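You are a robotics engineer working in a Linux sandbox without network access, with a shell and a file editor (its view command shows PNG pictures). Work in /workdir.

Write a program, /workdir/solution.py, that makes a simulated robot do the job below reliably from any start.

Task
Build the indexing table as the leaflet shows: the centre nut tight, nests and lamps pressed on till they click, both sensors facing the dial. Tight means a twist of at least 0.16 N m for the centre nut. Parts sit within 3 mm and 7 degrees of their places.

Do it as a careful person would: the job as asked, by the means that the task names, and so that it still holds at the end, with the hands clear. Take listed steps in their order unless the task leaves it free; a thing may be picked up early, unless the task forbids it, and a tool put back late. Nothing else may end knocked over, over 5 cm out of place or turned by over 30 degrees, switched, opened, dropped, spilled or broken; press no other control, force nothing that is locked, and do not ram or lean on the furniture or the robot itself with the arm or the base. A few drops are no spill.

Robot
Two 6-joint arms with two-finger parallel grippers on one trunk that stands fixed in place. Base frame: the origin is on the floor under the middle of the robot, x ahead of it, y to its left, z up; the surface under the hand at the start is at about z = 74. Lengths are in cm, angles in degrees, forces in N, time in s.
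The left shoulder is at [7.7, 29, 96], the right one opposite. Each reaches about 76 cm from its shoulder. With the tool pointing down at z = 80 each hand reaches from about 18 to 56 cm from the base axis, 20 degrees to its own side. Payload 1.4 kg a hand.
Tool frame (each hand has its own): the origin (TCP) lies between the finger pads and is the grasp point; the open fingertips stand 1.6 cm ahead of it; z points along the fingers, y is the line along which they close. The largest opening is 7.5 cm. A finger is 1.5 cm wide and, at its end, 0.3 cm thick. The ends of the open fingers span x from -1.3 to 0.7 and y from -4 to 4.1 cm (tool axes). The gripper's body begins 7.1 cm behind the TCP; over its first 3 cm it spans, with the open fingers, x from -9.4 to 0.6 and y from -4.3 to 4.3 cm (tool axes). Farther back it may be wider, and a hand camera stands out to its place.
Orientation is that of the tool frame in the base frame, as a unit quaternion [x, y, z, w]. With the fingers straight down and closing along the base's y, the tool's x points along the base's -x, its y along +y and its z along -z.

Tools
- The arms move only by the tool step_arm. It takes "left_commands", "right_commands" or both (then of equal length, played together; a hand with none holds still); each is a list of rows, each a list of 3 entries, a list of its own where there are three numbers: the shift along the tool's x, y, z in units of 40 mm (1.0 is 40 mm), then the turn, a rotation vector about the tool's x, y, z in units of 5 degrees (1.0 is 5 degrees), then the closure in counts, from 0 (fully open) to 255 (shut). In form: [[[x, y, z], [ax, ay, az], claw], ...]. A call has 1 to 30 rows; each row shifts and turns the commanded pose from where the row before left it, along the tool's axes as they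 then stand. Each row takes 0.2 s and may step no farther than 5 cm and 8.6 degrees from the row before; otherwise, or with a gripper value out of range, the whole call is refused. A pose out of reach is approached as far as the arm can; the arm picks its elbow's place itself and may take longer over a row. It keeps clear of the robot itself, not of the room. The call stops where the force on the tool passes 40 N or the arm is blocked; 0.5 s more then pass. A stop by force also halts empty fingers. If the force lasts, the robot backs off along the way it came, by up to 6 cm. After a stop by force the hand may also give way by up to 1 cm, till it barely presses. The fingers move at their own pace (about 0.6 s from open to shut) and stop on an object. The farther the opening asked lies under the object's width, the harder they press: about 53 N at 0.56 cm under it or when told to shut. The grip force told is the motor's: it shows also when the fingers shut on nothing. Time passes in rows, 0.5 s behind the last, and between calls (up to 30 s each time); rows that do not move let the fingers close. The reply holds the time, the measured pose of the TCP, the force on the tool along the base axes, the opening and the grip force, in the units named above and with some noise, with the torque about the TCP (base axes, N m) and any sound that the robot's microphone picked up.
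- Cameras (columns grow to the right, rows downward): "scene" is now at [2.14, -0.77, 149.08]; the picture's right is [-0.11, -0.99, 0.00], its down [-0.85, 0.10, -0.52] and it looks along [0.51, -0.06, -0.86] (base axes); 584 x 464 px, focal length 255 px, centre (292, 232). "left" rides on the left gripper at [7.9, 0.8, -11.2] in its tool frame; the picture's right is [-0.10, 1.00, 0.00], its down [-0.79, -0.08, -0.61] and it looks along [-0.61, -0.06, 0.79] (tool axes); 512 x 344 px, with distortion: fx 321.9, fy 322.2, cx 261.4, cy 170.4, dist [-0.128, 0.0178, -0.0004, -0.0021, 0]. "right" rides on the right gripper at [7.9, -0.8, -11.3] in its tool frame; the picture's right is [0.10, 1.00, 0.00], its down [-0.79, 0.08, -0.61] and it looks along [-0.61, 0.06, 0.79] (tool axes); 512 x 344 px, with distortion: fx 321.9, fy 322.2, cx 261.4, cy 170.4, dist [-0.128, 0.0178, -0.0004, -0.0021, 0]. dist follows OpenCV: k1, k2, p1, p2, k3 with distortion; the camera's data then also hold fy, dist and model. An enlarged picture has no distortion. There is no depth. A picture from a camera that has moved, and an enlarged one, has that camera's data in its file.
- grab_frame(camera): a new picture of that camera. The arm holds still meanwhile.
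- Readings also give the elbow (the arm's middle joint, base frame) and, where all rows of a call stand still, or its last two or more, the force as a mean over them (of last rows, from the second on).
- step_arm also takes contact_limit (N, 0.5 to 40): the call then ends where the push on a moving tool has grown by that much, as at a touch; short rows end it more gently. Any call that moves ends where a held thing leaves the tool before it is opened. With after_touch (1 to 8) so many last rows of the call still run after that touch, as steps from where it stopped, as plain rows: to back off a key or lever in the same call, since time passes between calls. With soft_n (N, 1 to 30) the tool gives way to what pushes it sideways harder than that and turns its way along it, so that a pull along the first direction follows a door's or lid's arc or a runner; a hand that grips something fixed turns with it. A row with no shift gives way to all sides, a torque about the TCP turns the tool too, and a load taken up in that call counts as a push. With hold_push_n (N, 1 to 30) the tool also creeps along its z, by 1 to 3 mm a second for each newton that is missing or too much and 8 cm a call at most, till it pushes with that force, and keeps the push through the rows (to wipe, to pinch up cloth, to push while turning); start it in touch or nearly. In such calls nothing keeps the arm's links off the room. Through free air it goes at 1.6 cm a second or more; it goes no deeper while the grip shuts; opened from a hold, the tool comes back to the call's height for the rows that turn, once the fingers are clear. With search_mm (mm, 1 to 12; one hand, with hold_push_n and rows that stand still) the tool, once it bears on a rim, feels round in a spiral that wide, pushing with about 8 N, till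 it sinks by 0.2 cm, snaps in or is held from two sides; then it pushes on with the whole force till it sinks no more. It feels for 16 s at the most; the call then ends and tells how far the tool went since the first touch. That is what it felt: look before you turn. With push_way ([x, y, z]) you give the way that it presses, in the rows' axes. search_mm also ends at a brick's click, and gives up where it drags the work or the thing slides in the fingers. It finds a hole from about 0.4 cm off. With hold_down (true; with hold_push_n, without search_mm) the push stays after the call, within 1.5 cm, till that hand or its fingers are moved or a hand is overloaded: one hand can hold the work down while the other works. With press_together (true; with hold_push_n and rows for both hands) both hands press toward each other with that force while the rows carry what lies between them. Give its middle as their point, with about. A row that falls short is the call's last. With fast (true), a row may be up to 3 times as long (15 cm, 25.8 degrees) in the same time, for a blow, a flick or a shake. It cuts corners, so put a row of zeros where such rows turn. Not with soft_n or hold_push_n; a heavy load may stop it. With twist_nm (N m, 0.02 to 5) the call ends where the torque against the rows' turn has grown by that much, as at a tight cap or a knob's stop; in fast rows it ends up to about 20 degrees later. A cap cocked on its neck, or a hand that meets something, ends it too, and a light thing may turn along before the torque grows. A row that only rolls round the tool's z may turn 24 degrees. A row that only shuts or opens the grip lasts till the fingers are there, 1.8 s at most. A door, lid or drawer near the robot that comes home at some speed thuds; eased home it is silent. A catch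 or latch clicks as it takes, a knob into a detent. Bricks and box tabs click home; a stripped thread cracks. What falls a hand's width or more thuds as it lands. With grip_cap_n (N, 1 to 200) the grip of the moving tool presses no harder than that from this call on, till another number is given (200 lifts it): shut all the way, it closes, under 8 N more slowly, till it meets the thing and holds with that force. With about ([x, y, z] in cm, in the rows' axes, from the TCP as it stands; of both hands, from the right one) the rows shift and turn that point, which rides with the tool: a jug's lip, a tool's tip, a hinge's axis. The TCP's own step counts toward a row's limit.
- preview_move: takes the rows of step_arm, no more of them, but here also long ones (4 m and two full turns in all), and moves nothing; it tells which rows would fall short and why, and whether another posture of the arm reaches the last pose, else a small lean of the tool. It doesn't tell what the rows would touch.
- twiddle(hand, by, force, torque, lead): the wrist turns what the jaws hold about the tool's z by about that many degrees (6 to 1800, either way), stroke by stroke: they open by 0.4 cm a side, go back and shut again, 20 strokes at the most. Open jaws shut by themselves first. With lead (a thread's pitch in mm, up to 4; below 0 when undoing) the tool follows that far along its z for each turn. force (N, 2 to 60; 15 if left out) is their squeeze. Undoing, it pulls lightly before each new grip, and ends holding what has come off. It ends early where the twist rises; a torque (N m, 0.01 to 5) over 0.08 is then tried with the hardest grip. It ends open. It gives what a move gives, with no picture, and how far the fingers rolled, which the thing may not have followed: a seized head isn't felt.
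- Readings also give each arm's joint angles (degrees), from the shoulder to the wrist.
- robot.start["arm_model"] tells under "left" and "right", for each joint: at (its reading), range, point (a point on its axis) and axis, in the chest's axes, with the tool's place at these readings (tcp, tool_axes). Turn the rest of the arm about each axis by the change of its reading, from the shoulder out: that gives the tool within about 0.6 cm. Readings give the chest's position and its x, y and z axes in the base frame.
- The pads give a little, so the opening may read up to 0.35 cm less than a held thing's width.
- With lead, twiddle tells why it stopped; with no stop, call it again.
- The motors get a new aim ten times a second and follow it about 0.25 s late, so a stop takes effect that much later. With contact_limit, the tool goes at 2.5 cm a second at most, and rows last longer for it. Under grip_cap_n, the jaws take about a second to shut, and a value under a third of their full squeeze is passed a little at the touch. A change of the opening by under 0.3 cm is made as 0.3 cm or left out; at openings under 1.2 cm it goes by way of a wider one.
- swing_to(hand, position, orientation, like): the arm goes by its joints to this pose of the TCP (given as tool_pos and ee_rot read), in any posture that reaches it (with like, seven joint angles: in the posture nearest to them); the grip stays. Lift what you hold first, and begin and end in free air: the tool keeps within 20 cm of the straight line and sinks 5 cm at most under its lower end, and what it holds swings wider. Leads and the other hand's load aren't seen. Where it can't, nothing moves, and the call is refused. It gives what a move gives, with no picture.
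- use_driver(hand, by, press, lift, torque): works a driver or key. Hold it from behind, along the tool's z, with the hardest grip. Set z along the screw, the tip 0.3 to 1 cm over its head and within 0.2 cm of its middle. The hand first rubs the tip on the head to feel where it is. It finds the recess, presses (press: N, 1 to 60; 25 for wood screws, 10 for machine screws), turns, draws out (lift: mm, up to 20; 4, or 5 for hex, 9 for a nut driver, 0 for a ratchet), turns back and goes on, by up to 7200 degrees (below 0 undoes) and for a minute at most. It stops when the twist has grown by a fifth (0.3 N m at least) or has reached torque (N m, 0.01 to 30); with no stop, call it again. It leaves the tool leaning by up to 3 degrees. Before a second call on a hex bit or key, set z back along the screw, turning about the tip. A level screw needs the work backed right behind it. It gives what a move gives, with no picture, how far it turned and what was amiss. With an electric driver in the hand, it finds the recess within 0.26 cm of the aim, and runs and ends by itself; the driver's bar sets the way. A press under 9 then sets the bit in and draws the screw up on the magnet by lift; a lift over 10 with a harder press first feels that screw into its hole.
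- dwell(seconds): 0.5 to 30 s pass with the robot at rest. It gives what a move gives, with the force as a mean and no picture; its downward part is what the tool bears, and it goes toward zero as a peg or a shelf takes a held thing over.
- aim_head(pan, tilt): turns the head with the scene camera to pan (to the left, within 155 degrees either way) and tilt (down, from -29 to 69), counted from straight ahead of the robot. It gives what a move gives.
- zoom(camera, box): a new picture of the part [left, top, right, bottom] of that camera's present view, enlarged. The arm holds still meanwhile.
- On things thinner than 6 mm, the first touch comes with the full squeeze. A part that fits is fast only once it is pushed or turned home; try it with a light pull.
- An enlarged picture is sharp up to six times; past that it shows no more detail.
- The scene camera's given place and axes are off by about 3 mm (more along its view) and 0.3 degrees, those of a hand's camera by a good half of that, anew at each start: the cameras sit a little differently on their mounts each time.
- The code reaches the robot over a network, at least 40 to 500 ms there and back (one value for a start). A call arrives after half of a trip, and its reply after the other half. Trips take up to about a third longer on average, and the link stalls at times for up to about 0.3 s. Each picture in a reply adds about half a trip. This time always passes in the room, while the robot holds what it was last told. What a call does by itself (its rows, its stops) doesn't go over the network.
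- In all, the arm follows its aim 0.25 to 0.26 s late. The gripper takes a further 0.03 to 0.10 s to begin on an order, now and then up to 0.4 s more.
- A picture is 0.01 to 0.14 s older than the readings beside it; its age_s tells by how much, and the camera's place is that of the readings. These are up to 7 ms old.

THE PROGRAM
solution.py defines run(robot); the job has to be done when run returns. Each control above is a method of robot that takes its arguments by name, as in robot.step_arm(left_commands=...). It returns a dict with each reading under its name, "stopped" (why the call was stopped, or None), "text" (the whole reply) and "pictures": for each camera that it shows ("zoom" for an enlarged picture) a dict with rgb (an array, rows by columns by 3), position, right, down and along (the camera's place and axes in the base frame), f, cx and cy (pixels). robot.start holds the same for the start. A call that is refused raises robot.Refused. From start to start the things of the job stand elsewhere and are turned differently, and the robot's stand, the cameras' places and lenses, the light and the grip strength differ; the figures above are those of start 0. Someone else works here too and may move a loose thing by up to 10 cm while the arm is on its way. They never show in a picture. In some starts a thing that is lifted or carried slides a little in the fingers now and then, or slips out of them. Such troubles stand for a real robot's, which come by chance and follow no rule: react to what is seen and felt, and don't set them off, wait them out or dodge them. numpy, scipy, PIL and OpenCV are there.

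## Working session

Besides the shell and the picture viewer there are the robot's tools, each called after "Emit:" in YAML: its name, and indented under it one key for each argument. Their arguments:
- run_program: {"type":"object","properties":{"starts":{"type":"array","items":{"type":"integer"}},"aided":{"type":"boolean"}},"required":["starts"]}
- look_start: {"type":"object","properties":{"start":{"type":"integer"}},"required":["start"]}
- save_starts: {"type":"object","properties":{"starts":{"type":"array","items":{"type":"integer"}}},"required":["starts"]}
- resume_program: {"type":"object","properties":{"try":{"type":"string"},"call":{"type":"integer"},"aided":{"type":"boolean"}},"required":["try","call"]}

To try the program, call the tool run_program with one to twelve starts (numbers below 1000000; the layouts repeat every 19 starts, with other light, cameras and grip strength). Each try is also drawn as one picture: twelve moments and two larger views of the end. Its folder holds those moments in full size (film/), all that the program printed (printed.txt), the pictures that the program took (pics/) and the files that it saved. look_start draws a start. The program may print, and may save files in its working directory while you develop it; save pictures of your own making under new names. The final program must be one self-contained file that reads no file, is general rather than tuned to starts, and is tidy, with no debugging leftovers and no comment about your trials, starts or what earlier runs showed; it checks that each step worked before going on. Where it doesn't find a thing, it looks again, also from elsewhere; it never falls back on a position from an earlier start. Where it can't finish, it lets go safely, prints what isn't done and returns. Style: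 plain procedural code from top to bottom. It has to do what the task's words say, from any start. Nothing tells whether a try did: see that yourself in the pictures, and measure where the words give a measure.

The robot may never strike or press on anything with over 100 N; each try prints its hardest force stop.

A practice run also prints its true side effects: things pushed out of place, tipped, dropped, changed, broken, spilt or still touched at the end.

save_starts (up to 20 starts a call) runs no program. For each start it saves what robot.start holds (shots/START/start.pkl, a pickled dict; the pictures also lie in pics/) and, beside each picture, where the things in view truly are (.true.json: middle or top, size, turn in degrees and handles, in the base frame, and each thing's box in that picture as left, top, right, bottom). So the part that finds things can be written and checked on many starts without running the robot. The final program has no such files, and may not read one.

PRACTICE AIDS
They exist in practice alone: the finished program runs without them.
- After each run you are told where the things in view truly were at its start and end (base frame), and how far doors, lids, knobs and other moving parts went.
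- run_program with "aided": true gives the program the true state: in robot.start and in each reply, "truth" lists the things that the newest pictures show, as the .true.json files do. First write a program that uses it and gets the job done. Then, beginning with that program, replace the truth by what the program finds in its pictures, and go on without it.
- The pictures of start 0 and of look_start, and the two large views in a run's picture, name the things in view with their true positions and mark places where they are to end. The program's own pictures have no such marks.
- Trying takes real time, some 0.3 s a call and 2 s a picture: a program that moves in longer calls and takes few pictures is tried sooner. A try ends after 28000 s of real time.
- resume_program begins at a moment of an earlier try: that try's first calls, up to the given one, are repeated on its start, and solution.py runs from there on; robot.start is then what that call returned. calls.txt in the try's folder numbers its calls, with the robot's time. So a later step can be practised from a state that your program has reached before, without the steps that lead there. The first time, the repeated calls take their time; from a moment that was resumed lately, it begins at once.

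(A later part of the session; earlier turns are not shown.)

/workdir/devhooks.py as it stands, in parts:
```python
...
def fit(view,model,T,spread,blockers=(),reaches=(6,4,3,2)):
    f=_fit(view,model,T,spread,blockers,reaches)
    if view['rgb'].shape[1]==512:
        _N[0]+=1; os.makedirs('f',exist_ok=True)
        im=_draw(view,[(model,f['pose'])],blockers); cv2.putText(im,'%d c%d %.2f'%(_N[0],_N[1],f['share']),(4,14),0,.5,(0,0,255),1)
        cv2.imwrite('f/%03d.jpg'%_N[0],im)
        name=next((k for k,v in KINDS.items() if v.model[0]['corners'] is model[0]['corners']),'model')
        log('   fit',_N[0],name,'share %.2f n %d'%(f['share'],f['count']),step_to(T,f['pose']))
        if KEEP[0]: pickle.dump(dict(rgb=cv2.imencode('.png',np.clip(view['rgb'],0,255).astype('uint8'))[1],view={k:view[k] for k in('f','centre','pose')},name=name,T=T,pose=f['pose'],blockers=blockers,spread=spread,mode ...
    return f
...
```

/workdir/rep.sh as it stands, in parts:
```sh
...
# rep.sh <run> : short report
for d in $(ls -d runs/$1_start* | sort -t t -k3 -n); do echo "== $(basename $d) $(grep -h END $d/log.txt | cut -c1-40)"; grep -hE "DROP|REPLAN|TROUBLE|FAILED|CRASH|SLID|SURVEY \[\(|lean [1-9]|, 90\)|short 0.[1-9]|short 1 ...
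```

Emit:
run_program:
  starts: [57,58,59,60,61,62,63,64,65,66]

```text
start 57: the program ran to its end; ended at 1427 s after 914 calls; force stops 0; side effects: none; picture: runs/037_start57/film.png
truly, at the start (base frame, cm): short bush middle [31.6, -18.4, 74.6], turned 41.0 degrees; tall bush middle [51.5, 18.7, 74.9], turned -76.0 degrees; drive crank middle [32.2, -30.2, 75.4], turned 146.0 degrees; star wheel middle [39.4, 37.1, 75.8], turned 179.0 degrees; dial plate middle [69.6, 38.9, 75.1], turned -157.0 degrees; red workpiece middle [48.1, -42.7, 75.2], turned -153.0 degrees; yellow workpiece middle [30.9, -9.7, 75.2], turned 45.0 degrees; green workpiece middle [34.9, -50.9, 75.2], turned 61.0 degrees; blue workpiece middle [67.4, -32.7, 75.2], turned -131.0 degrees; sensor post middle [37.6, 27.2, 77.6], turned 137.0 degrees; light sensor middle [48.7, 39.6, 75.4], turned -104.0 degrees; sensor post middle [61.8, 13.7, 77.6], turned -41.0 degrees; light sensor middle [31.7, 38.9, 75.4], turned 109.0 degrees; centre nut middle [31.3, 3.8, 74.8], turned 169.0 degrees; dial nest middle [45.3, -32.2, 74.9], turned 119.0 degrees; dial nest middle [45.7, -21.7, 74.9], turned 49.0 degrees
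truly, at the end (base frame, cm): short bush middle [46.0, -5.0, 77.2], turned -38.0 degrees; tall bush middle [46.0, 2.0, 77.5], turned 169.0 degrees; drive crank middle [46.0, -6.0, 79.2], turned -90.0 degrees; star wheel middle [46.0, 2.0, 80.2], turned -1.0 degrees; dial plate middle [46.0, 2.0, 82.1], turned 179.0 degrees; red workpiece middle [40.6, 2.1, 83.9], turned 138.0 degrees; yellow workpiece middle [45.9, -3.5, 83.9], turned -44.0 degrees; green workpiece middle [51.4, 1.9, 83.9], turned 63.0 degrees; blue workpiece middle [46.1, 7.4, 83.9], turned -42.0 degrees; sensor post middle [55.6, 2.0, 80.2], turned 90.0 degrees; light sensor middle [48.7, 39.6, 75.4], turned -104.0 degrees; sensor post middle [46.0, 11.6, 80.2], turned -90.0 degrees; light sensor middle [31.7, 38.9, 75.4], turned 109.0 degrees; centre nut middle [46.0, 2.0, 84.1], turned 175.0 degrees; dial nest middle [51.4, 1.9, 82.6], turned 169.0 degrees; dial nest middle [45.9, -3.4, 82.6], turned 116.0 degrees
centre nut: it isn't where it was
nest for yellow: it slipped out of the fingers (injected)

start 58: the program ran to its end; ended at 2156 s after 460 calls; force stops 0; side effects: none; picture: runs/037_start58/film.png
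truly, at the start (base frame, cm): short bush middle [33.7, 19.0, 74.6], turned 65.0 degrees; tall bush middle [31.0, 32.5, 74.9], turned -80.0 degrees; drive crank middle [58.7, -40.2, 75.4], turned 168.0 degrees; star wheel middle [42.2, 55.7, 75.8], turned -168.0 degrees; dial plate middle [46.7, 37.1, 75.1], turned 6.0 degrees; red workpiece middle [59.9, -8.3, 75.2], turned -43.0 degrees; yellow workpiece middle [44.8, -42.5, 75.2], turned -165.0 degrees; green workpiece middle [54.6, -29.3, 75.2], turned -19.0 degrees; blue workpiece middle [49.0, -28.8, 75.2], turned 141.0 degrees; sensor post middle [65.8, 44.6, 77.6], turned 156.0 degrees; light sensor middle [54.9, 55.9, 75.4], turned -158.0 degrees; sensor post middle [33.0, 38.6, 77.6], turned 26.0 degrees; light sensor middle [59.1, 30.2, 75.4], turned 45.0 degrees; centre nut middle [62.0, 23.3, 74.8], turned -141.0 degrees; dial nest middle [34.1, -7.8, 74.9], turned 73.0 degrees; dial nest middle [32.6, 3.4, 74.9], turned -5.0 degrees
truly, at the end (base frame, cm): short bush middle [46.0, 5.0, 77.2], turned -66.0 degrees; tall bush middle [46.0, 12.0, 77.5], turned -81.0 degrees; drive crank middle [46.0, 4.0, 79.2], turned -90.0 degrees; star wheel middle [46.0, 12.0, 80.2], turned -179.0 degrees; dial plate middle [46.7, 12.2, 83.8], turned -3.0 degrees; red workpiece middle [59.9, -8.3, 75.2], turned -43.0 degrees; yellow workpiece middle [44.8, -42.5, 75.2], turned -165.0 degrees; green workpiece middle [54.6, -29.3, 75.2], turned -19.0 degrees; blue workpiece middle [49.0, -28.8, 75.2], turned 141.0 degrees; sensor post middle [65.8, 44.6, 77.6], turned 156.0 degrees; light sensor middle [54.9, 55.9, 75.4], turned -158.0 degrees; sensor post middle [33.0, 38.6, 77.6], turned 26.0 degrees; light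 sensor middle [59.1, 30.2, 75.4], turned 45.0 degrees; centre nut middle [62.0, 23.3, 74.8], turned -141.0 degrees; dial nest middle [34.1, -7.8, 74.9], turned 73.0 degrees; dial nest middle [32.6, 3.4, 74.9], turned -5.0 degrees
dial: it slipped out of the fingers (injected)
dial: it is not in sight
dial: it isn't where it was
dial: it is not in sight
dial: it is not in sight
dial: it is not in sight
dial: it is not in sight

start 59: the program ran to its end; ended at 802 s after 500 calls; force stops 0; side effects: index nut on the floor; picture: runs/037_start59/film.png
truly, at the start (base frame, cm): short bush middle [58.8, -23.5, 74.6], turned 43.0 degrees; tall bush middle [34.7, 33.5, 74.9], turned -81.0 degrees; drive crank middle [39.8, -44.1, 75.4], turned -162.0 degrees; star wheel middle [55.5, 44.9, 75.8], turned -150.0 degrees; dial plate middle [59.5, 25.9, 75.1], turned -82.0 degrees; red workpiece middle [52.6, -55.6, 75.2], turned -58.0 degrees; yellow workpiece middle [76.4, -35.2, 75.2], turned 49.0 degrees; green workpiece middle [44.6, -33.4, 75.2], turned -155.0 degrees; blue workpiece middle [34.5, -26.8, 75.2], turned 30.0 degrees; sensor post middle [55.1, 13.2, 77.6], turned 96.0 degrees; light sensor middle [68.4, 3.6, 75.4], turned -105.0 degrees; sensor post middle [39.9, 29.8, 77.6], turned -121.0 degrees; light sensor middle [36.6, 39.3, 75.4], turned 19.0 degrees; centre nut middle [36.9, 2.1, 74.8], turned 114.0 degrees; dial nest middle [69.7, -6.0, 74.9], turned 67.0 degrees; dial nest middle [64.7, -33.1, 74.9], turned -115.0 degrees
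truly, at the end (base frame, cm): short bush middle [51.0, -10.0, 77.2], turned 113.0 degrees; tall bush middle [51.0, -3.0, 77.5], turned -80.0 degrees; drive crank middle [51.0, -11.0, 79.2], turned -88.0 degrees; star wheel middle [51.0, -3.0, 80.2], turned 180.0 degrees; dial plate middle [51.0, -3.0, 82.1], turned -90.0 degrees; red workpiece middle [52.6, -55.6, 75.2], turned -58.0 degrees; yellow workpiece middle [76.4, -35.2, 75.2], turned 49.0 degrees; green workpiece middle [44.6, -33.4, 75.2], turned -155.0 degrees; blue workpiece middle [34.5, -26.8, 75.2], turned 30.0 degrees; sensor post middle [55.1, 13.2, 77.6], turned 96.0 degrees; light sensor middle [68.4, 3.6, 75.4], turned -105.0 degrees; sensor post middle [39.9, 29.8, 77.6], turned -121.0 degrees; light sensor middle [36.6, 39.3, 75.4], turned 19.0 degrees; centre nut middle [-56.6, -319.9, 1.5], turned -106.0 degrees; dial nest middle [45.4, 21.6, 74.9], turned 82.0 degrees; dial nest middle [64.7, -33.1, 74.9], turned -115.0 degrees
centre nut: it slipped out of the fingers (injected)
centre nut: no hand gets at it
centre nut: the jaws missed it
centre nut: it isn't where it was
centre nut: the jaws missed it
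centre nut: it isn't where it was
centre nut: it isn't where it was

start 60: the program ran to its end; ended at 3150 s after 1389 calls; force stops 0; side effects: none; picture: runs/037_start60/film.png
truly, at the start (base frame, cm): short bush middle [40.9, -32.7, 74.6], turned 149.0 degrees; tall bush middle [29.1, 49.5, 74.9], turned -147.0 degrees; drive crank middle [33.4, -23.6, 75.4], turned -161.0 degrees; star wheel middle [37.0, 26.3, 75.8], turned 45.0 degrees; dial plate middle [53.5, 30.6, 75.1], turned 173.0 degrees; red workpiece middle [31.1, -4.3, 75.2], turned 71.0 degrees; yellow workpiece middle [63.1, -32.6, 75.2], turned 161.0 degrees; green workpiece middle [66.9, -10.0, 75.2], turned -65.0 degrees; blue workpiece middle [50.0, -38.6, 75.2], turned -145.0 degrees; sensor post middle [48.8, 48.0, 77.6], turned 178.0 degrees; light sensor middle [71.1, 42.8, 75.4], turned -65.0 degrees; sensor post middle [64.9, 30.4, 77.6], turned -82.0 degrees; light sensor middle [35.4, 54.9, 75.4], turned -16.0 degrees; centre nut middle [32.6, 42.6, 74.8], turned -18.0 degrees; dial nest middle [44.1, -22.7, 74.9], turned -54.0 degrees; dial nest middle [73.9, -16.6, 74.9], turned 180.0 degrees
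truly, at the end (base frame, cm): drive crank middle [46.0, -1.0, 79.2], turned -90.0 degrees; star wheel middle [46.0, 7.0, 80.2], turned 180.0 degrees; dial plate middle [46.0, 7.0, 82.1], turned 179.0 degrees; red workpiece middle [40.6, 7.1, 83.9], turned -25.0 degrees; yellow workpiece middle [45.9, 1.6, 83.9], turned 130.0 degrees; green workpiece middle [51.4, 6.9, 83.9], turned -134.0 degrees; blue workpiece middle [46.1, 12.4, 83.9], turned -8.0 degrees; sensor post middle [55.6, 7.0, 80.2], turned 90.0 degrees; light sensor middle [71.1, 42.8, 75.4], turned -65.0 degrees; sensor post middle [49.8, 21.6, 76.7], turned 90.0 degrees; light sensor middle [35.4, 54.9, 75.4], turned -16.0 degrees; centre nut middle [46.0, 7.0, 84.1], turned -29.0 degrees; dial nest middle [45.9, 1.6, 82.6], turned 58.0 degrees; dial nest middle [40.6, 7.1, 82.6], turned -167.0 degrees; dial nest middle [46.1, 12.4, 82.6], turned -155.0 degrees; dial nest middle [51.4, 6.9, 82.6], turned -137.0 degrees
short bush: it slipped out of the fingers (injected)
short bush: it slipped out of the fingers (injected)
short bush: the jaws don't get round it
short bush: it slipped out of the fingers (injected)
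short bush: it slipped out of the fingers (injected)
nest for red: it slipped out of the fingers (injected)
green workpiece: it doesn't sit right
red workpiece: it slipped out of the fingers (injected)
left post: it slipped out of the fingers
left post: it is not in sight
left post: it isn't where it was
left post: it is not in sight
left post: it is not in sight
left post: it is not in sight
left post: it is not in sight

start 61: the program ran to its end; ended at 1430 s after 1028 calls; force stops 0; side effects: none; picture: runs/037_start61/film.png
truly, at the start (base frame, cm): short bush middle [34.0, 9.3, 74.6], turned 178.0 degrees; tall bush middle [32.3, -3.1, 74.9], turned 53.0 degrees; drive crank middle [56.5, -50.6, 75.4], turned -19.0 degrees; star wheel middle [62.5, 39.8, 75.8], turned 61.0 degrees; dial plate middle [47.5, 17.6, 75.1], turned 178.0 degrees; red workpiece middle [60.1, -26.3, 75.2], turned 1.0 degrees; yellow workpiece middle [54.6, -31.1, 75.2], turned -68.0 degrees; green workpiece middle [50.9, -41.0, 75.2], turned -4.0 degrees; blue workpiece middle [36.8, -44.6, 75.2], turned -94.0 degrees; sensor post middle [40.2, 33.0, 77.6], turned -54.0 degrees; light sensor middle [34.7, 18.0, 75.4], turned 59.0 degrees; sensor post middle [35.0, 40.2, 77.6], turned 111.0 degrees; light sensor middle [41.0, 44.9, 75.4], turned 65.0 degrees; centre nut middle [63.5, -6.3, 74.8], turned -130.0 degrees; dial nest middle [65.1, 2.2, 74.9], turned 96.0 degrees; dial nest middle [43.3, -48.0, 74.9], turned -142.0 degrees
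truly, at the end (base frame, cm): short bush middle [46.0, -10.0, 77.2], turned -53.0 degrees; tall bush middle [46.0, -3.0, 77.5], turned -82.0 degrees; drive crank middle [46.0, -11.0, 79.2], turned -91.0 degrees; star wheel middle [46.0, -3.0, 80.2], turned -1.0 degrees; dial plate middle [46.0, -3.0, 82.1], turned 179.0 degrees; red workpiece middle [40.6, -3.0, 83.9], turned -45.0 degrees; yellow workpiece middle [45.9, -8.5, 83.9], turned -59.0 degrees; green workpiece middle [51.4, -3.1, 83.9], turned -68.0 degrees; blue workpiece middle [46.1, 2.4, 83.9], turned -119.0 degrees; sensor post middle [55.6, -3.0, 80.2], turned 0.0 degrees; light sensor middle [34.7, 18.0, 75.4], turned 59.0 degrees; sensor post middle [46.0, 6.6, 80.2], turned 90.0 degrees; light sensor middle [41.0, 44.9, 75.4], turned 65.0 degrees; centre nut middle [46.0, -3.0, 84.1], turned -61.0 degrees; dial nest middle [40.6, -2.9, 82.6], turned 34.0 degrees; dial nest middle [46.1, 2.4, 82.6], turned -43.0 degrees
star wheel: it slipped out of the fingers (injected)
nest for yellow: it slipped out of the fingers (injected)
nest for red: it slipped out of the fingers (injected)
nest for red: it slipped out of the fingers (injected)

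start 62: the program ran to its end; ended at 1681 s after 1214 calls; force stops 0; side effects: none; picture: runs/037_start62/film.png
truly, at the start (base frame, cm): short bush middle [34.3, -13.0, 74.6], turned 39.0 degrees; tall bush middle [37.5, 18.3, 74.9], turned -6.0 degrees; drive crank middle [33.7, -28.8, 75.4], turned -89.0 degrees; star wheel middle [37.6, 29.9, 75.8], turned -140.0 degrees; dial plate middle [58.3, 45.2, 75.1], turned 14.0 degrees; yellow workpiece middle [43.2, -35.9, 75.2], turned 5.0 degrees; green workpiece middle [64.6, -14.0, 75.2], turned -93.0 degrees; blue workpiece middle [42.4, -49.1, 75.2], turned 24.0 degrees; sensor post middle [37.6, 46.8, 77.6], turned 44.0 degrees; light sensor middle [35.3, 41.1, 75.4], turned -49.0 degrees; sensor post middle [48.2, 30.0, 77.6], turned -61.0 degrees; light sensor middle [54.2, 20.2, 75.4], turned -102.0 degrees; centre nut middle [43.8, 42.2, 74.8], turned 142.0 degrees; dial nest middle [43.8, -42.2, 74.9], turned 116.0 degrees; dial nest middle [50.9, -33.9, 74.9], turned 145.0 degrees; dial nest middle [35.5, -42.6, 74.9], turned -158.0 degrees
truly, at the end (base frame, cm): tall bush middle [46.0, 2.0, 77.5], turned 74.0 degrees; drive crank middle [46.0, -6.0, 79.2], turned -90.0 degrees; star wheel middle [46.0, 2.0, 80.2], turned 179.0 degrees; dial plate middle [46.0, 2.0, 82.1], turned 179.0 degrees; red workpiece middle [40.5, 2.1, 83.9], turned 34.0 degrees; yellow workpiece middle [45.8, -3.4, 83.9], turned -20.0 degrees; green workpiece middle [51.4, 1.9, 83.9], turned -94.0 degrees; blue workpiece middle [46.0, 7.4, 83.9], turned -109.0 degrees; sensor post middle [55.6, 2.0, 80.2], turned 90.0 degrees; light sensor middle [35.3, 41.1, 75.4], turned -49.0 degrees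; sensor post middle [46.0, 11.6, 80.2], turned 90.0 degrees; light sensor middle [54.2, 20.2, 75.4], turned -102.0 degrees; centre nut middle [46.0, 2.0, 84.1], turned 171.0 degrees; dial nest middle [46.1, 7.4, 82.6], turned -94.0 degrees; dial nest middle [45.8, -3.4, 82.6], turned -105.0 degrees; dial nest middle [40.6, 2.1, 82.6], turned 100.0 degrees
short bush: it slipped out of the fingers (injected)
short bush: it slipped out of the fingers (injected)
dial: it slipped out of the fingers (injected)
dial: it isn't where it was
nest for green: it slipped out of the fingers (injected)
nest for yellow: it slipped out of the fingers (injected)
blue workpiece: it slipped out of the fingers (injected)
blue workpiece: it slipped out of the fingers (injected)

start 63: the program ran to its end; ended at 3386 s after 1526 calls; force stops 0; side effects: none; picture: runs/037_start63/film.png
truly, at the start (base frame, cm): short bush middle [33.1, -18.0, 74.6], turned 91.0 degrees; tall bush middle [33.9, 6.9, 74.9], turned -50.0 degrees; drive crank middle [38.6, -57.1, 75.4], turned 58.0 degrees; star wheel middle [38.2, 16.6, 75.8], turned -76.0 degrees; dial plate middle [53.8, 20.1, 75.1], turned -173.0 degrees; red workpiece middle [49.0, -43.9, 75.2], turned -79.0 degrees; yellow workpiece middle [38.9, -39.6, 75.2], turned -14.0 degrees; green workpiece middle [69.3, -45.3, 75.2], turned 101.0 degrees; blue workpiece middle [32.1, -43.5, 75.2], turned 18.0 degrees; sensor post middle [38.7, 29.5, 77.6], turned -54.0 degrees; light sensor middle [43.0, 44.3, 75.4], turned 8.0 degrees; sensor post middle [54.3, 38.9, 77.6], turned -3.0 degrees; light sensor middle [62.1, 6.1, 75.4], turned -103.0 degrees; centre nut middle [31.6, -0.1, 74.8], turned -174.0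 degrees; dial nest middle [31.5, -33.8, 74.9], turned -133.0 degrees; dial nest middle [40.8, -30.3, 74.9], turned 66.0 degrees
truly, at the end (base frame, cm): short bush middle [46.0, -15.0, 77.2], turned 11.0 degrees; tall bush middle [46.0, -8.0, 77.5], turned 23.0 degrees; drive crank middle [45.9, -16.0, 79.2], turned -93.0 degrees; star wheel middle [46.0, -8.0, 80.2], turned -91.0 degrees; dial plate middle [46.0, -8.0, 82.1], turned 178.0 degrees; red workpiece middle [40.5, -7.8, 83.9], turned 34.0 degrees; yellow workpiece middle [45.8, -13.4, 83.9], turned -29.0 degrees; green workpiece middle [51.4, -8.2, 83.9], turned 99.0 degrees; blue workpiece middle [46.2, -2.6, 83.9], turned 121.0 degrees; sensor post middle [46.0, 1.6, 80.2], turned -91.0 degrees; light sensor middle [43.0, 44.3, 75.4], turned 8.0 degrees; sensor post middle [55.6, -8.0, 80.2], turned 0.0 degrees; light sensor middle [62.1, 6.1, 75.4], turned -103.0 degrees; centre nut middle [46.0, -8.0, 84.1], turned -103.0 degrees; dial nest middle [46.2, -2.6, 82.6], turned -44.0 degrees; dial nest middle [51.4, -8.2, 82.6], turned -175.0 degrees
tall bush: it slipped out of the fingers (injected)
tall bush: it slipped out of the fingers (injected)
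tall bush: it slipped out of the fingers (injected)
tall bush: it slipped out of the fingers
nest for red: it slipped out of the fingers (injected)
blue workpiece: it slipped out of the fingers (injected)
blue workpiece: it slipped out of the fingers (injected)
red workpiece: it slipped out of the fingers (injected)
red workpiece: it slipped out of the fingers (injected)
left post: it slipped out of the fingers (injected)
left post: it is not in sight
left post: it is not in sight
left post: it is not in sight
left post: it is not in sight
left post: it is not in sight
left post: it is not in sight

start 64: the program ran to its end; ended at 1629 s after 932 calls; force stops 0; side effects: none; picture: runs/037_start64/film.png
truly, at the start (base frame, cm): short bush middle [62.8, -21.2, 74.6], turned -5.0 degrees; tall bush middle [48.5, 46.2, 74.9], turned 120.0 degrees; drive crank middle [34.7, -27.3, 75.4], turned -38.0 degrees; star wheel middle [60.8, 18.5, 75.8], turned -140.0 degrees; dial plate middle [64.8, 36.7, 75.1], turned -30.0 degrees; red workpiece middle [55.5, -45.6, 75.2], turned -148.0 degrees; yellow workpiece middle [32.0, -41.0, 75.2], turned 109.0 degrees; green workpiece middle [38.3, -46.6, 75.2], turned 141.0 degrees; blue workpiece middle [60.2, -35.9, 75.2], turned -28.0 degrees; sensor post middle [36.9, 30.2, 77.6], turned 13.0 degrees; light sensor middle [34.3, 41.1, 75.4], turned 116.0 degrees; sensor post middle [45.6, 17.2, 77.6], turned 44.0 degrees; light sensor middle [48.3, 32.2, 75.4], turned 170.0 degrees; centre nut middle [39.2, 49.4, 74.8], turned 14.0 degrees; dial nest middle [54.7, -20.3, 74.9], turned 168.0 degrees; dial nest middle [47.6, -48.0, 74.9], turned -164.0 degrees
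truly, at the end (base frame, cm): short bush middle [46.0, -5.0, 77.2], turned 30.0 degrees; tall bush middle [46.0, 2.0, 77.5], turned -30.0 degrees; drive crank middle [46.0, -6.0, 79.2], turned -90.0 degrees; star wheel middle [46.0, 2.0, 80.2], turned -179.0 degrees; dial plate middle [46.0, 2.0, 82.1], turned 0.0 degrees; red workpiece middle [40.5, 1.9, 83.9], turned -111.0 degrees; yellow workpiece middle [45.9, -3.4, 83.9], turned 65.0 degrees; green workpiece middle [51.4, 1.9, 83.9], turned 151.0 degrees; blue workpiece middle [46.0, 7.4, 83.9], turned 50.0 degrees; sensor post middle [55.6, 2.0, 80.2], turned 90.0 degrees; light sensor middle [34.3, 41.1, 75.4], turned 116.0 degrees; sensor post middle [46.0, 11.6, 80.2], turned 90.0 degrees; light sensor middle [48.3, 32.2, 75.4], turned 170.0 degrees; centre nut middle [46.0, 2.0, 84.1], turned 19.0 degrees; dial nest middle [40.6, 2.0, 82.6], turned -161.0 degrees; dial nest middle [46.0, 7.4, 82.6], turned -80.0 degrees
crank: it slipped out of the fingers (injected)
centre nut: it slipped out of the fingers (injected)
red workpiece: it slipped out of the fingers (injected)

start 65: the program ran to its end; ended at 1513 s after 899 calls; force stops 0; side effects: none; picture: runs/037_start65/film.png
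truly, at the start (base frame, cm): short bush middle [31.3, 1.0, 74.6], turned -121.0 degrees; tall bush middle [31.9, -7.8, 74.9], turned -52.0 degrees; drive crank middle [35.3, -41.1, 75.4], turned -112.0 degrees; star wheel middle [35.7, 26.9, 75.8], turned 13.0 degrees; dial plate middle [53.5, 29.0, 75.1], turned -82.0 degrees; red workpiece middle [54.6, -28.1, 75.2], turned -84.0 degrees; yellow workpiece middle [39.7, -26.0, 75.2], turned -140.0 degrees; green workpiece middle [32.1, -21.4, 75.2], turned 100.0 degrees; blue workpiece middle [65.9, -47.1, 75.2], turned 86.0 degrees; sensor post middle [37.0, 44.2, 77.6], turned 77.0 degrees; light sensor middle [35.4, 36.5, 75.4], turned 98.0 degrees; sensor post middle [42.4, 40.9, 77.6], turned 138.0 degrees; light sensor middle [41.7, 50.2, 75.4], turned -78.0 degrees; centre nut middle [77.0, 24.4, 74.8], turned -59.0 degrees; dial nest middle [54.8, -22.3, 74.9], turned 78.0 degrees; dial nest middle [43.9, -19.3, 74.9], turned -40.0 degrees
truly, at the end (base frame, cm): short bush middle [46.0, -5.0, 77.2], turned 144.0 degrees; tall bush middle [46.0, 2.0, 77.5], turned -143.0 degrees; drive crank middle [46.0, -6.0, 79.2], turned -90.0 degrees; star wheel middle [46.0, 2.0, 80.2], turned 1.0 degrees; dial plate middle [46.0, 2.0, 82.1], turned 91.0 degrees; red workpiece middle [40.6, 1.9, 83.9], turned -138.0 degrees; yellow workpiece middle [46.1, -3.5, 83.9], turned 146.0 degrees; green workpiece middle [51.4, 2.0, 83.9], turned -176.0 degrees; blue workpiece middle [45.9, 7.4, 83.9], turned 177.0 degrees; sensor post middle [37.0, 44.2, 77.6], turned 77.0 degrees; light sensor middle [35.4, 36.5, 75.4], turned 98.0 degrees; sensor post middle [48.4, 37.4, 75.4], turned -34.0 degrees; light sensor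 middle [41.7, 50.2, 75.4], turned -78.0 degrees; centre nut middle [46.0, 2.0, 84.1], turned -13.0 degrees; dial nest middle [51.4, 2.0, 82.6], turned 153.0 degrees; dial nest middle [46.1, -3.4, 82.6], turned 110.0 degrees
dial: it slipped out of the fingers (injected)
green workpiece: it slipped out of the fingers (injected)
far post: it slipped out of the fingers

start 66: the program ran to its end; ended at 844 s after 509 calls; force stops 0; side effects: none; picture: runs/037_start66/film.png
truly, at the start (base frame, cm): short bush middle [50.0, -51.8, 74.6], turned 142.0 degrees; tall bush middle [31.1, 2.3, 74.9], turned 6.0 degrees; drive crank middle [30.7, -21.2, 75.4], turned -136.0 degrees; star wheel middle [31.9, 14.2, 75.8], turned 83.0 degrees; dial plate middle [54.0, 22.6, 75.1], turned -160.0 degrees; red workpiece middle [32.3, -39.8, 75.2], turned -116.0 degrees; yellow workpiece middle [41.1, -49.3, 75.2], turned -32.0 degrees; green workpiece middle [33.9, -10.1, 75.2], turned -136.0 degrees; blue workpiece middle [39.3, -35.8, 75.2], turned 45.0 degrees; sensor post middle [43.1, 43.3, 77.6], turned 78.0 degrees; light sensor middle [62.3, 44.7, 75.4], turned -113.0 degrees; sensor post middle [40.6, 20.0, 77.6], turned 122.0 degrees; light sensor middle [67.7, 0.4, 75.4], turned -106.0 degrees; centre nut middle [61.5, 4.4, 74.8], turned -110.0 degrees; dial nest middle [67.1, -37.1, 74.9], turned -125.0 degrees; dial nest middle [32.9, -32.4, 74.9], turned 26.0 degrees
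truly, at the end (base frame, cm): tall bush middle [46.0, -3.0, 77.5], turned -154.0 degrees; drive crank middle [46.0, -11.0, 79.2], turned -90.0 degrees; star wheel middle [46.0, -3.0, 80.2], turned -92.0 degrees; dial plate middle [35.9, -0.4, 77.8], turned -94.0 degrees; red workpiece middle [32.3, -39.8, 75.2], turned -116.0 degrees; yellow workpiece middle [41.1, -49.3, 75.2], turned -32.0 degrees; green workpiece middle [33.9, -10.1, 75.2], turned -136.0 degrees; blue workpiece middle [39.3, -35.8, 75.2], turned 45.0 degrees; sensor post middle [43.1, 43.3, 77.6], turned 78.0 degrees; light sensor middle [62.3, 44.7, 75.4], turned -113.0 degrees; sensor post middle [40.6, 20.0, 77.6], turned 122.0 degrees; light sensor middle [67.7, 0.4, 75.4], turned -106.0 degrees; centre nut middle [61.5, 4.4, 74.8], turned -110.0 degrees; dial nest middle [67.1, -37.1, 74.9], turned -125.0 degrees; dial nest middle [32.9, -32.4, 74.9], turned 26.0 degrees; dial nest middle [62.7, -20.0, 74.9], turned -165.0 degrees
tall bush: it slipped out of the fingers (injected)
dial: it slipped out of the fingers (injected)
dial: it isn't where it was
dial: it isn't where it was
dial: it isn't where it was
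dial: it isn't where it was
dial: it isn't where it was
dial: it isn't where it was
```

```bash
cd /workdir; for s in 57 61 62 64 65; do grep -A30 CRASH runs/037_start$s/log.txt | tail -7 | cut -c1-160; done | head -50
```

```text
    name=next((k for k,v in KINDS.items() if v.model[0]['corners'] is model[0]['corners']),'model')
  File "solution.py", line 2000, in <genexpr>
    name=next((k for k,v in KINDS.items() if v.model[0]['corners'] is model[0]['corners']),'model')
                                                                      ~~~~~^^^
IndexError: list index out of range

[914 1426] END 16 real 1077.508
    name=next((k for k,v in KINDS.items() if v.model[0]['corners'] is model[0]['corners']),'model')
  File "solution.py", line 2000, in <genexpr>
    name=next((k for k,v in KINDS.items() if v.model[0]['corners'] is model[0]['corners']),'model')
                                                                      ~~~~~^^^
IndexError: list index out of range

[1028 1430] END 16 real 1154.89
    name=next((k for k,v in KINDS.items() if v.model[0]['corners'] is model[0]['corners']),'model')
  File "solution.py", line 2000, in <genexpr>
    name=next((k for k,v in KINDS.items() if v.model[0]['corners'] is model[0]['corners']),'model')
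                                                                      ~~~~~^^^
IndexError: list index out of range

[1214 1681] END 16 real 1348.88
    name=next((k for k,v in KINDS.items() if v.model[0]['corners'] is model[0]['corners']),'model')
  File "solution.py", line 2000, in <genexpr>
    name=next((k for k,v in KINDS.items() if v.model[0]['corners'] is model[0]['corners']),'model')
                                                                      ~~~~~^^^
IndexError: list index out of range

[932 1628] END 16 real 1153.122
    name=next((k for k,v in KINDS.items() if v.model[0]['corners'] is model[0]['corners']),'model')
  File "solution.py", line 2000, in <genexpr>
    name=next((k for k,v in KINDS.items() if v.model[0]['corners'] is model[0]['corners']),'model')
                                                                      ~~~~~^^^
IndexError: list index out of range

[899 1512] END 14 real 1118.607
```

```bash
cd /workdir && sed -i "s/    if view\['rgb'\].shape\[1\]==512:/    if view['rgb'].shape[1]==512 and len(model):/" devhooks.py && for s in 58 66 60 63; do echo "== $s"; grep -hE "DROP|TROUBLE|SURVEY \[\(|  find|by hand|anyhow|CARRY|still.*post" runs/037_start$s/log.txt | sed 's/array//g; s/  */ /g' | cut -c1-130 > /tmp/l$s; n=$(grep -n "slipped" /tmp/l$s | tail -1 | cut -d: -f1); tail -n +$((n-2)) /tmp/l$s | head -17; done
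```

```text
== 58
[239 450] CARRY dial -> dial left tilt 0.0 short 0.0 cost 0.0 from [46.76 37.02 74.02] lean 0
[264 492] DROP dial [46.34 11.84 85.22]
[267 496] TROUBLE dial it slipped out of the fingers (injected)
[280 505] find dial True [-0.16, -0.16, -0.17, -0.19, -0.21, -0.23]
[280 505] SURVEY [('dial', None, True)]
[282 547] find dial True [0.25, -0.09, -0.12, -0.12, -0.14, -0.2]
[282 547] by hand left 17 2 ['dial']
[284 580] find dial True [-0.02, -0.05, -0.07, -0.08, -0.09, -0.1]
[284 580] by hand left 0 0 ['dial']
[286 614] find dial True [-0.07, -0.08, -0.15, -0.18, -0.21, -0.24]
[286 614] by hand left -5 0 ['dial']
[288 648] find dial True [-0.18, -0.21, -0.25, -0.54]
[288 648] by hand left 10 35 ['dial']
[292 666] find dial True [-0.39, -0.44, -0.44, -0.47, -0.48, -0.48]
[292 666] by hand right 17 -2 ['dial']
[294 698] find dial True [0.02, -0.05, -0.21, -0.26, -0.26, -0.27]
[294 698] by hand right 0 0 ['dial']
== 66
[266 382] CARRY dial -> dial left tilt 25.0 short 0.0 cost 0.616 from [54.13 22.39 74.03] lean 0
[291 421] DROP dial [45.95 -3.26 85.47]
[294 425] TROUBLE dial it slipped out of the fingers (injected)
[307 432] find green lamp True [0.29, -1.0]
[307 432] SURVEY [('dial', ([36.86, -0.58, 74. ]), False), ('green lamp', None, np.False_)]
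[310 443] find green lamp True [-1.0]
[310 443] by hand left 17 2 ['green lamp']
[312 445] find green lamp True [0.24]
[312 445] by hand left 0 0 ['green lamp']
[314 449] find green lamp True [0.32]
[314 449] by hand left -5 0 ['green lamp']
[316 453] find green lamp True []
[316 453] by hand left 10 35 ['green lamp']
[319 462] find green lamp True []
[319 462] by hand right 17 -2 ['green lamp']
[321 464] find green lamp True [-0.27]
[321 464] by hand right 0 0 ['green lamp']
== 60
[1138 1673] CARRY post -> far post left tilt 25.0 short 0.0 cost 2.191 from [49.25 48.1 73.99] lean 0
[1174 1726] CARRY post -> left post left tilt 30.0 short 0.0 cost 1.002 from [65.27 30.39 74. ] lean 0
[1198 1759] TROUBLE left post it slipped out of the fingers
[1212 1768] still far post 0.828 99
[1212 1768] find post True [0.24, 0.24, 0.24, 0.05, -0.04, -0.11]
[1212 1768] SURVEY [('post', None, True)]
[1214 1799] find post True [0.11, -0.15, -0.16, -0.17, -0.17, -0.22]
[1214 1799] by hand left 17 2 ['post']
[1216 1824] find post True [0.33, 0.19, 0.11, 0.04, 0.04, 0.01]
[1216 1824] by hand left 0 0 ['post']
[1218 1857] find post True [-0.05, -0.07, -0.13, -0.13, -0.16, -0.17]
[1218 1857] by hand left -5 0 ['post']
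[1220 1889] find post True [0.33, 0.31, -0.21]
[1220 1889] by hand left 10 35 ['post']
[1224 1901] find post True [0.46, 0.44, 0.43, 0.38, 0.25, 0.07]
[1224 1901] by hand right 17 -2 ['post']
[1226 1933] find post True [0.18, 0.05, 0.04, -0.01, -0.06, -0.07]
== 63
[1304 1949] CARRY post -> left post left tilt 30.0 short 0.0 cost 0.886 from [38.62 29.81 74. ] lean 0
[1320 1975] DROP post [45.96 1.85 87.28]
[1322 1978] TROUBLE left post it slipped out of the fingers (injected)
[1337 1986] still far post 0.874 103
[1337 1986] find post True [0.04, -0.01, -0.02, -0.03, -0.04, -0.08]
[1337 1986] SURVEY [('post', None, True)]
[1340 2019] find post True [0.39, 0.24, 0.21, 0.19, 0.17, 0.16]
[1340 2019] by hand left 17 2 ['post']
[1342 2051] find post True [0.08, 0.07, 0.06, 0.05, 0.05, 0.0]
[1342 2051] by hand left 0 0 ['post']
[1344 2084] find post True [0.38, 0.23, 0.11, 0.09, 0.08, 0.03]
[1344 2084] by hand left -5 0 ['post']
[1346 2117] find post True [0.25, 0.13, -0.18]
[1346 2117] by hand left 10 35 ['post']
[1349 2128] find post True [0.03, -0.03, -0.05, -0.1, -0.1, -0.13]
[1349 2128] by hand right 17 -2 ['post']
[1351 2150] find post True [0.26, 0.24, 0.13, 0.09, 0.03, 0.01]
```

```bash
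cd /workdir && df -h . | tail -1 && wc -l src/*.py
```

```text
/dev/vda        252G   57G   25G  70% /
   90 src/1_geometry.py
  167 src/2_shapes.py
  283 src/3_vision.py
  192 src/4_survey.py
  334 src/5_arms.py
  251 src/6_plan.py
   60 src/7_steps.py
  484 src/8_moves.py
  118 src/9_job.py
 1979 total
```

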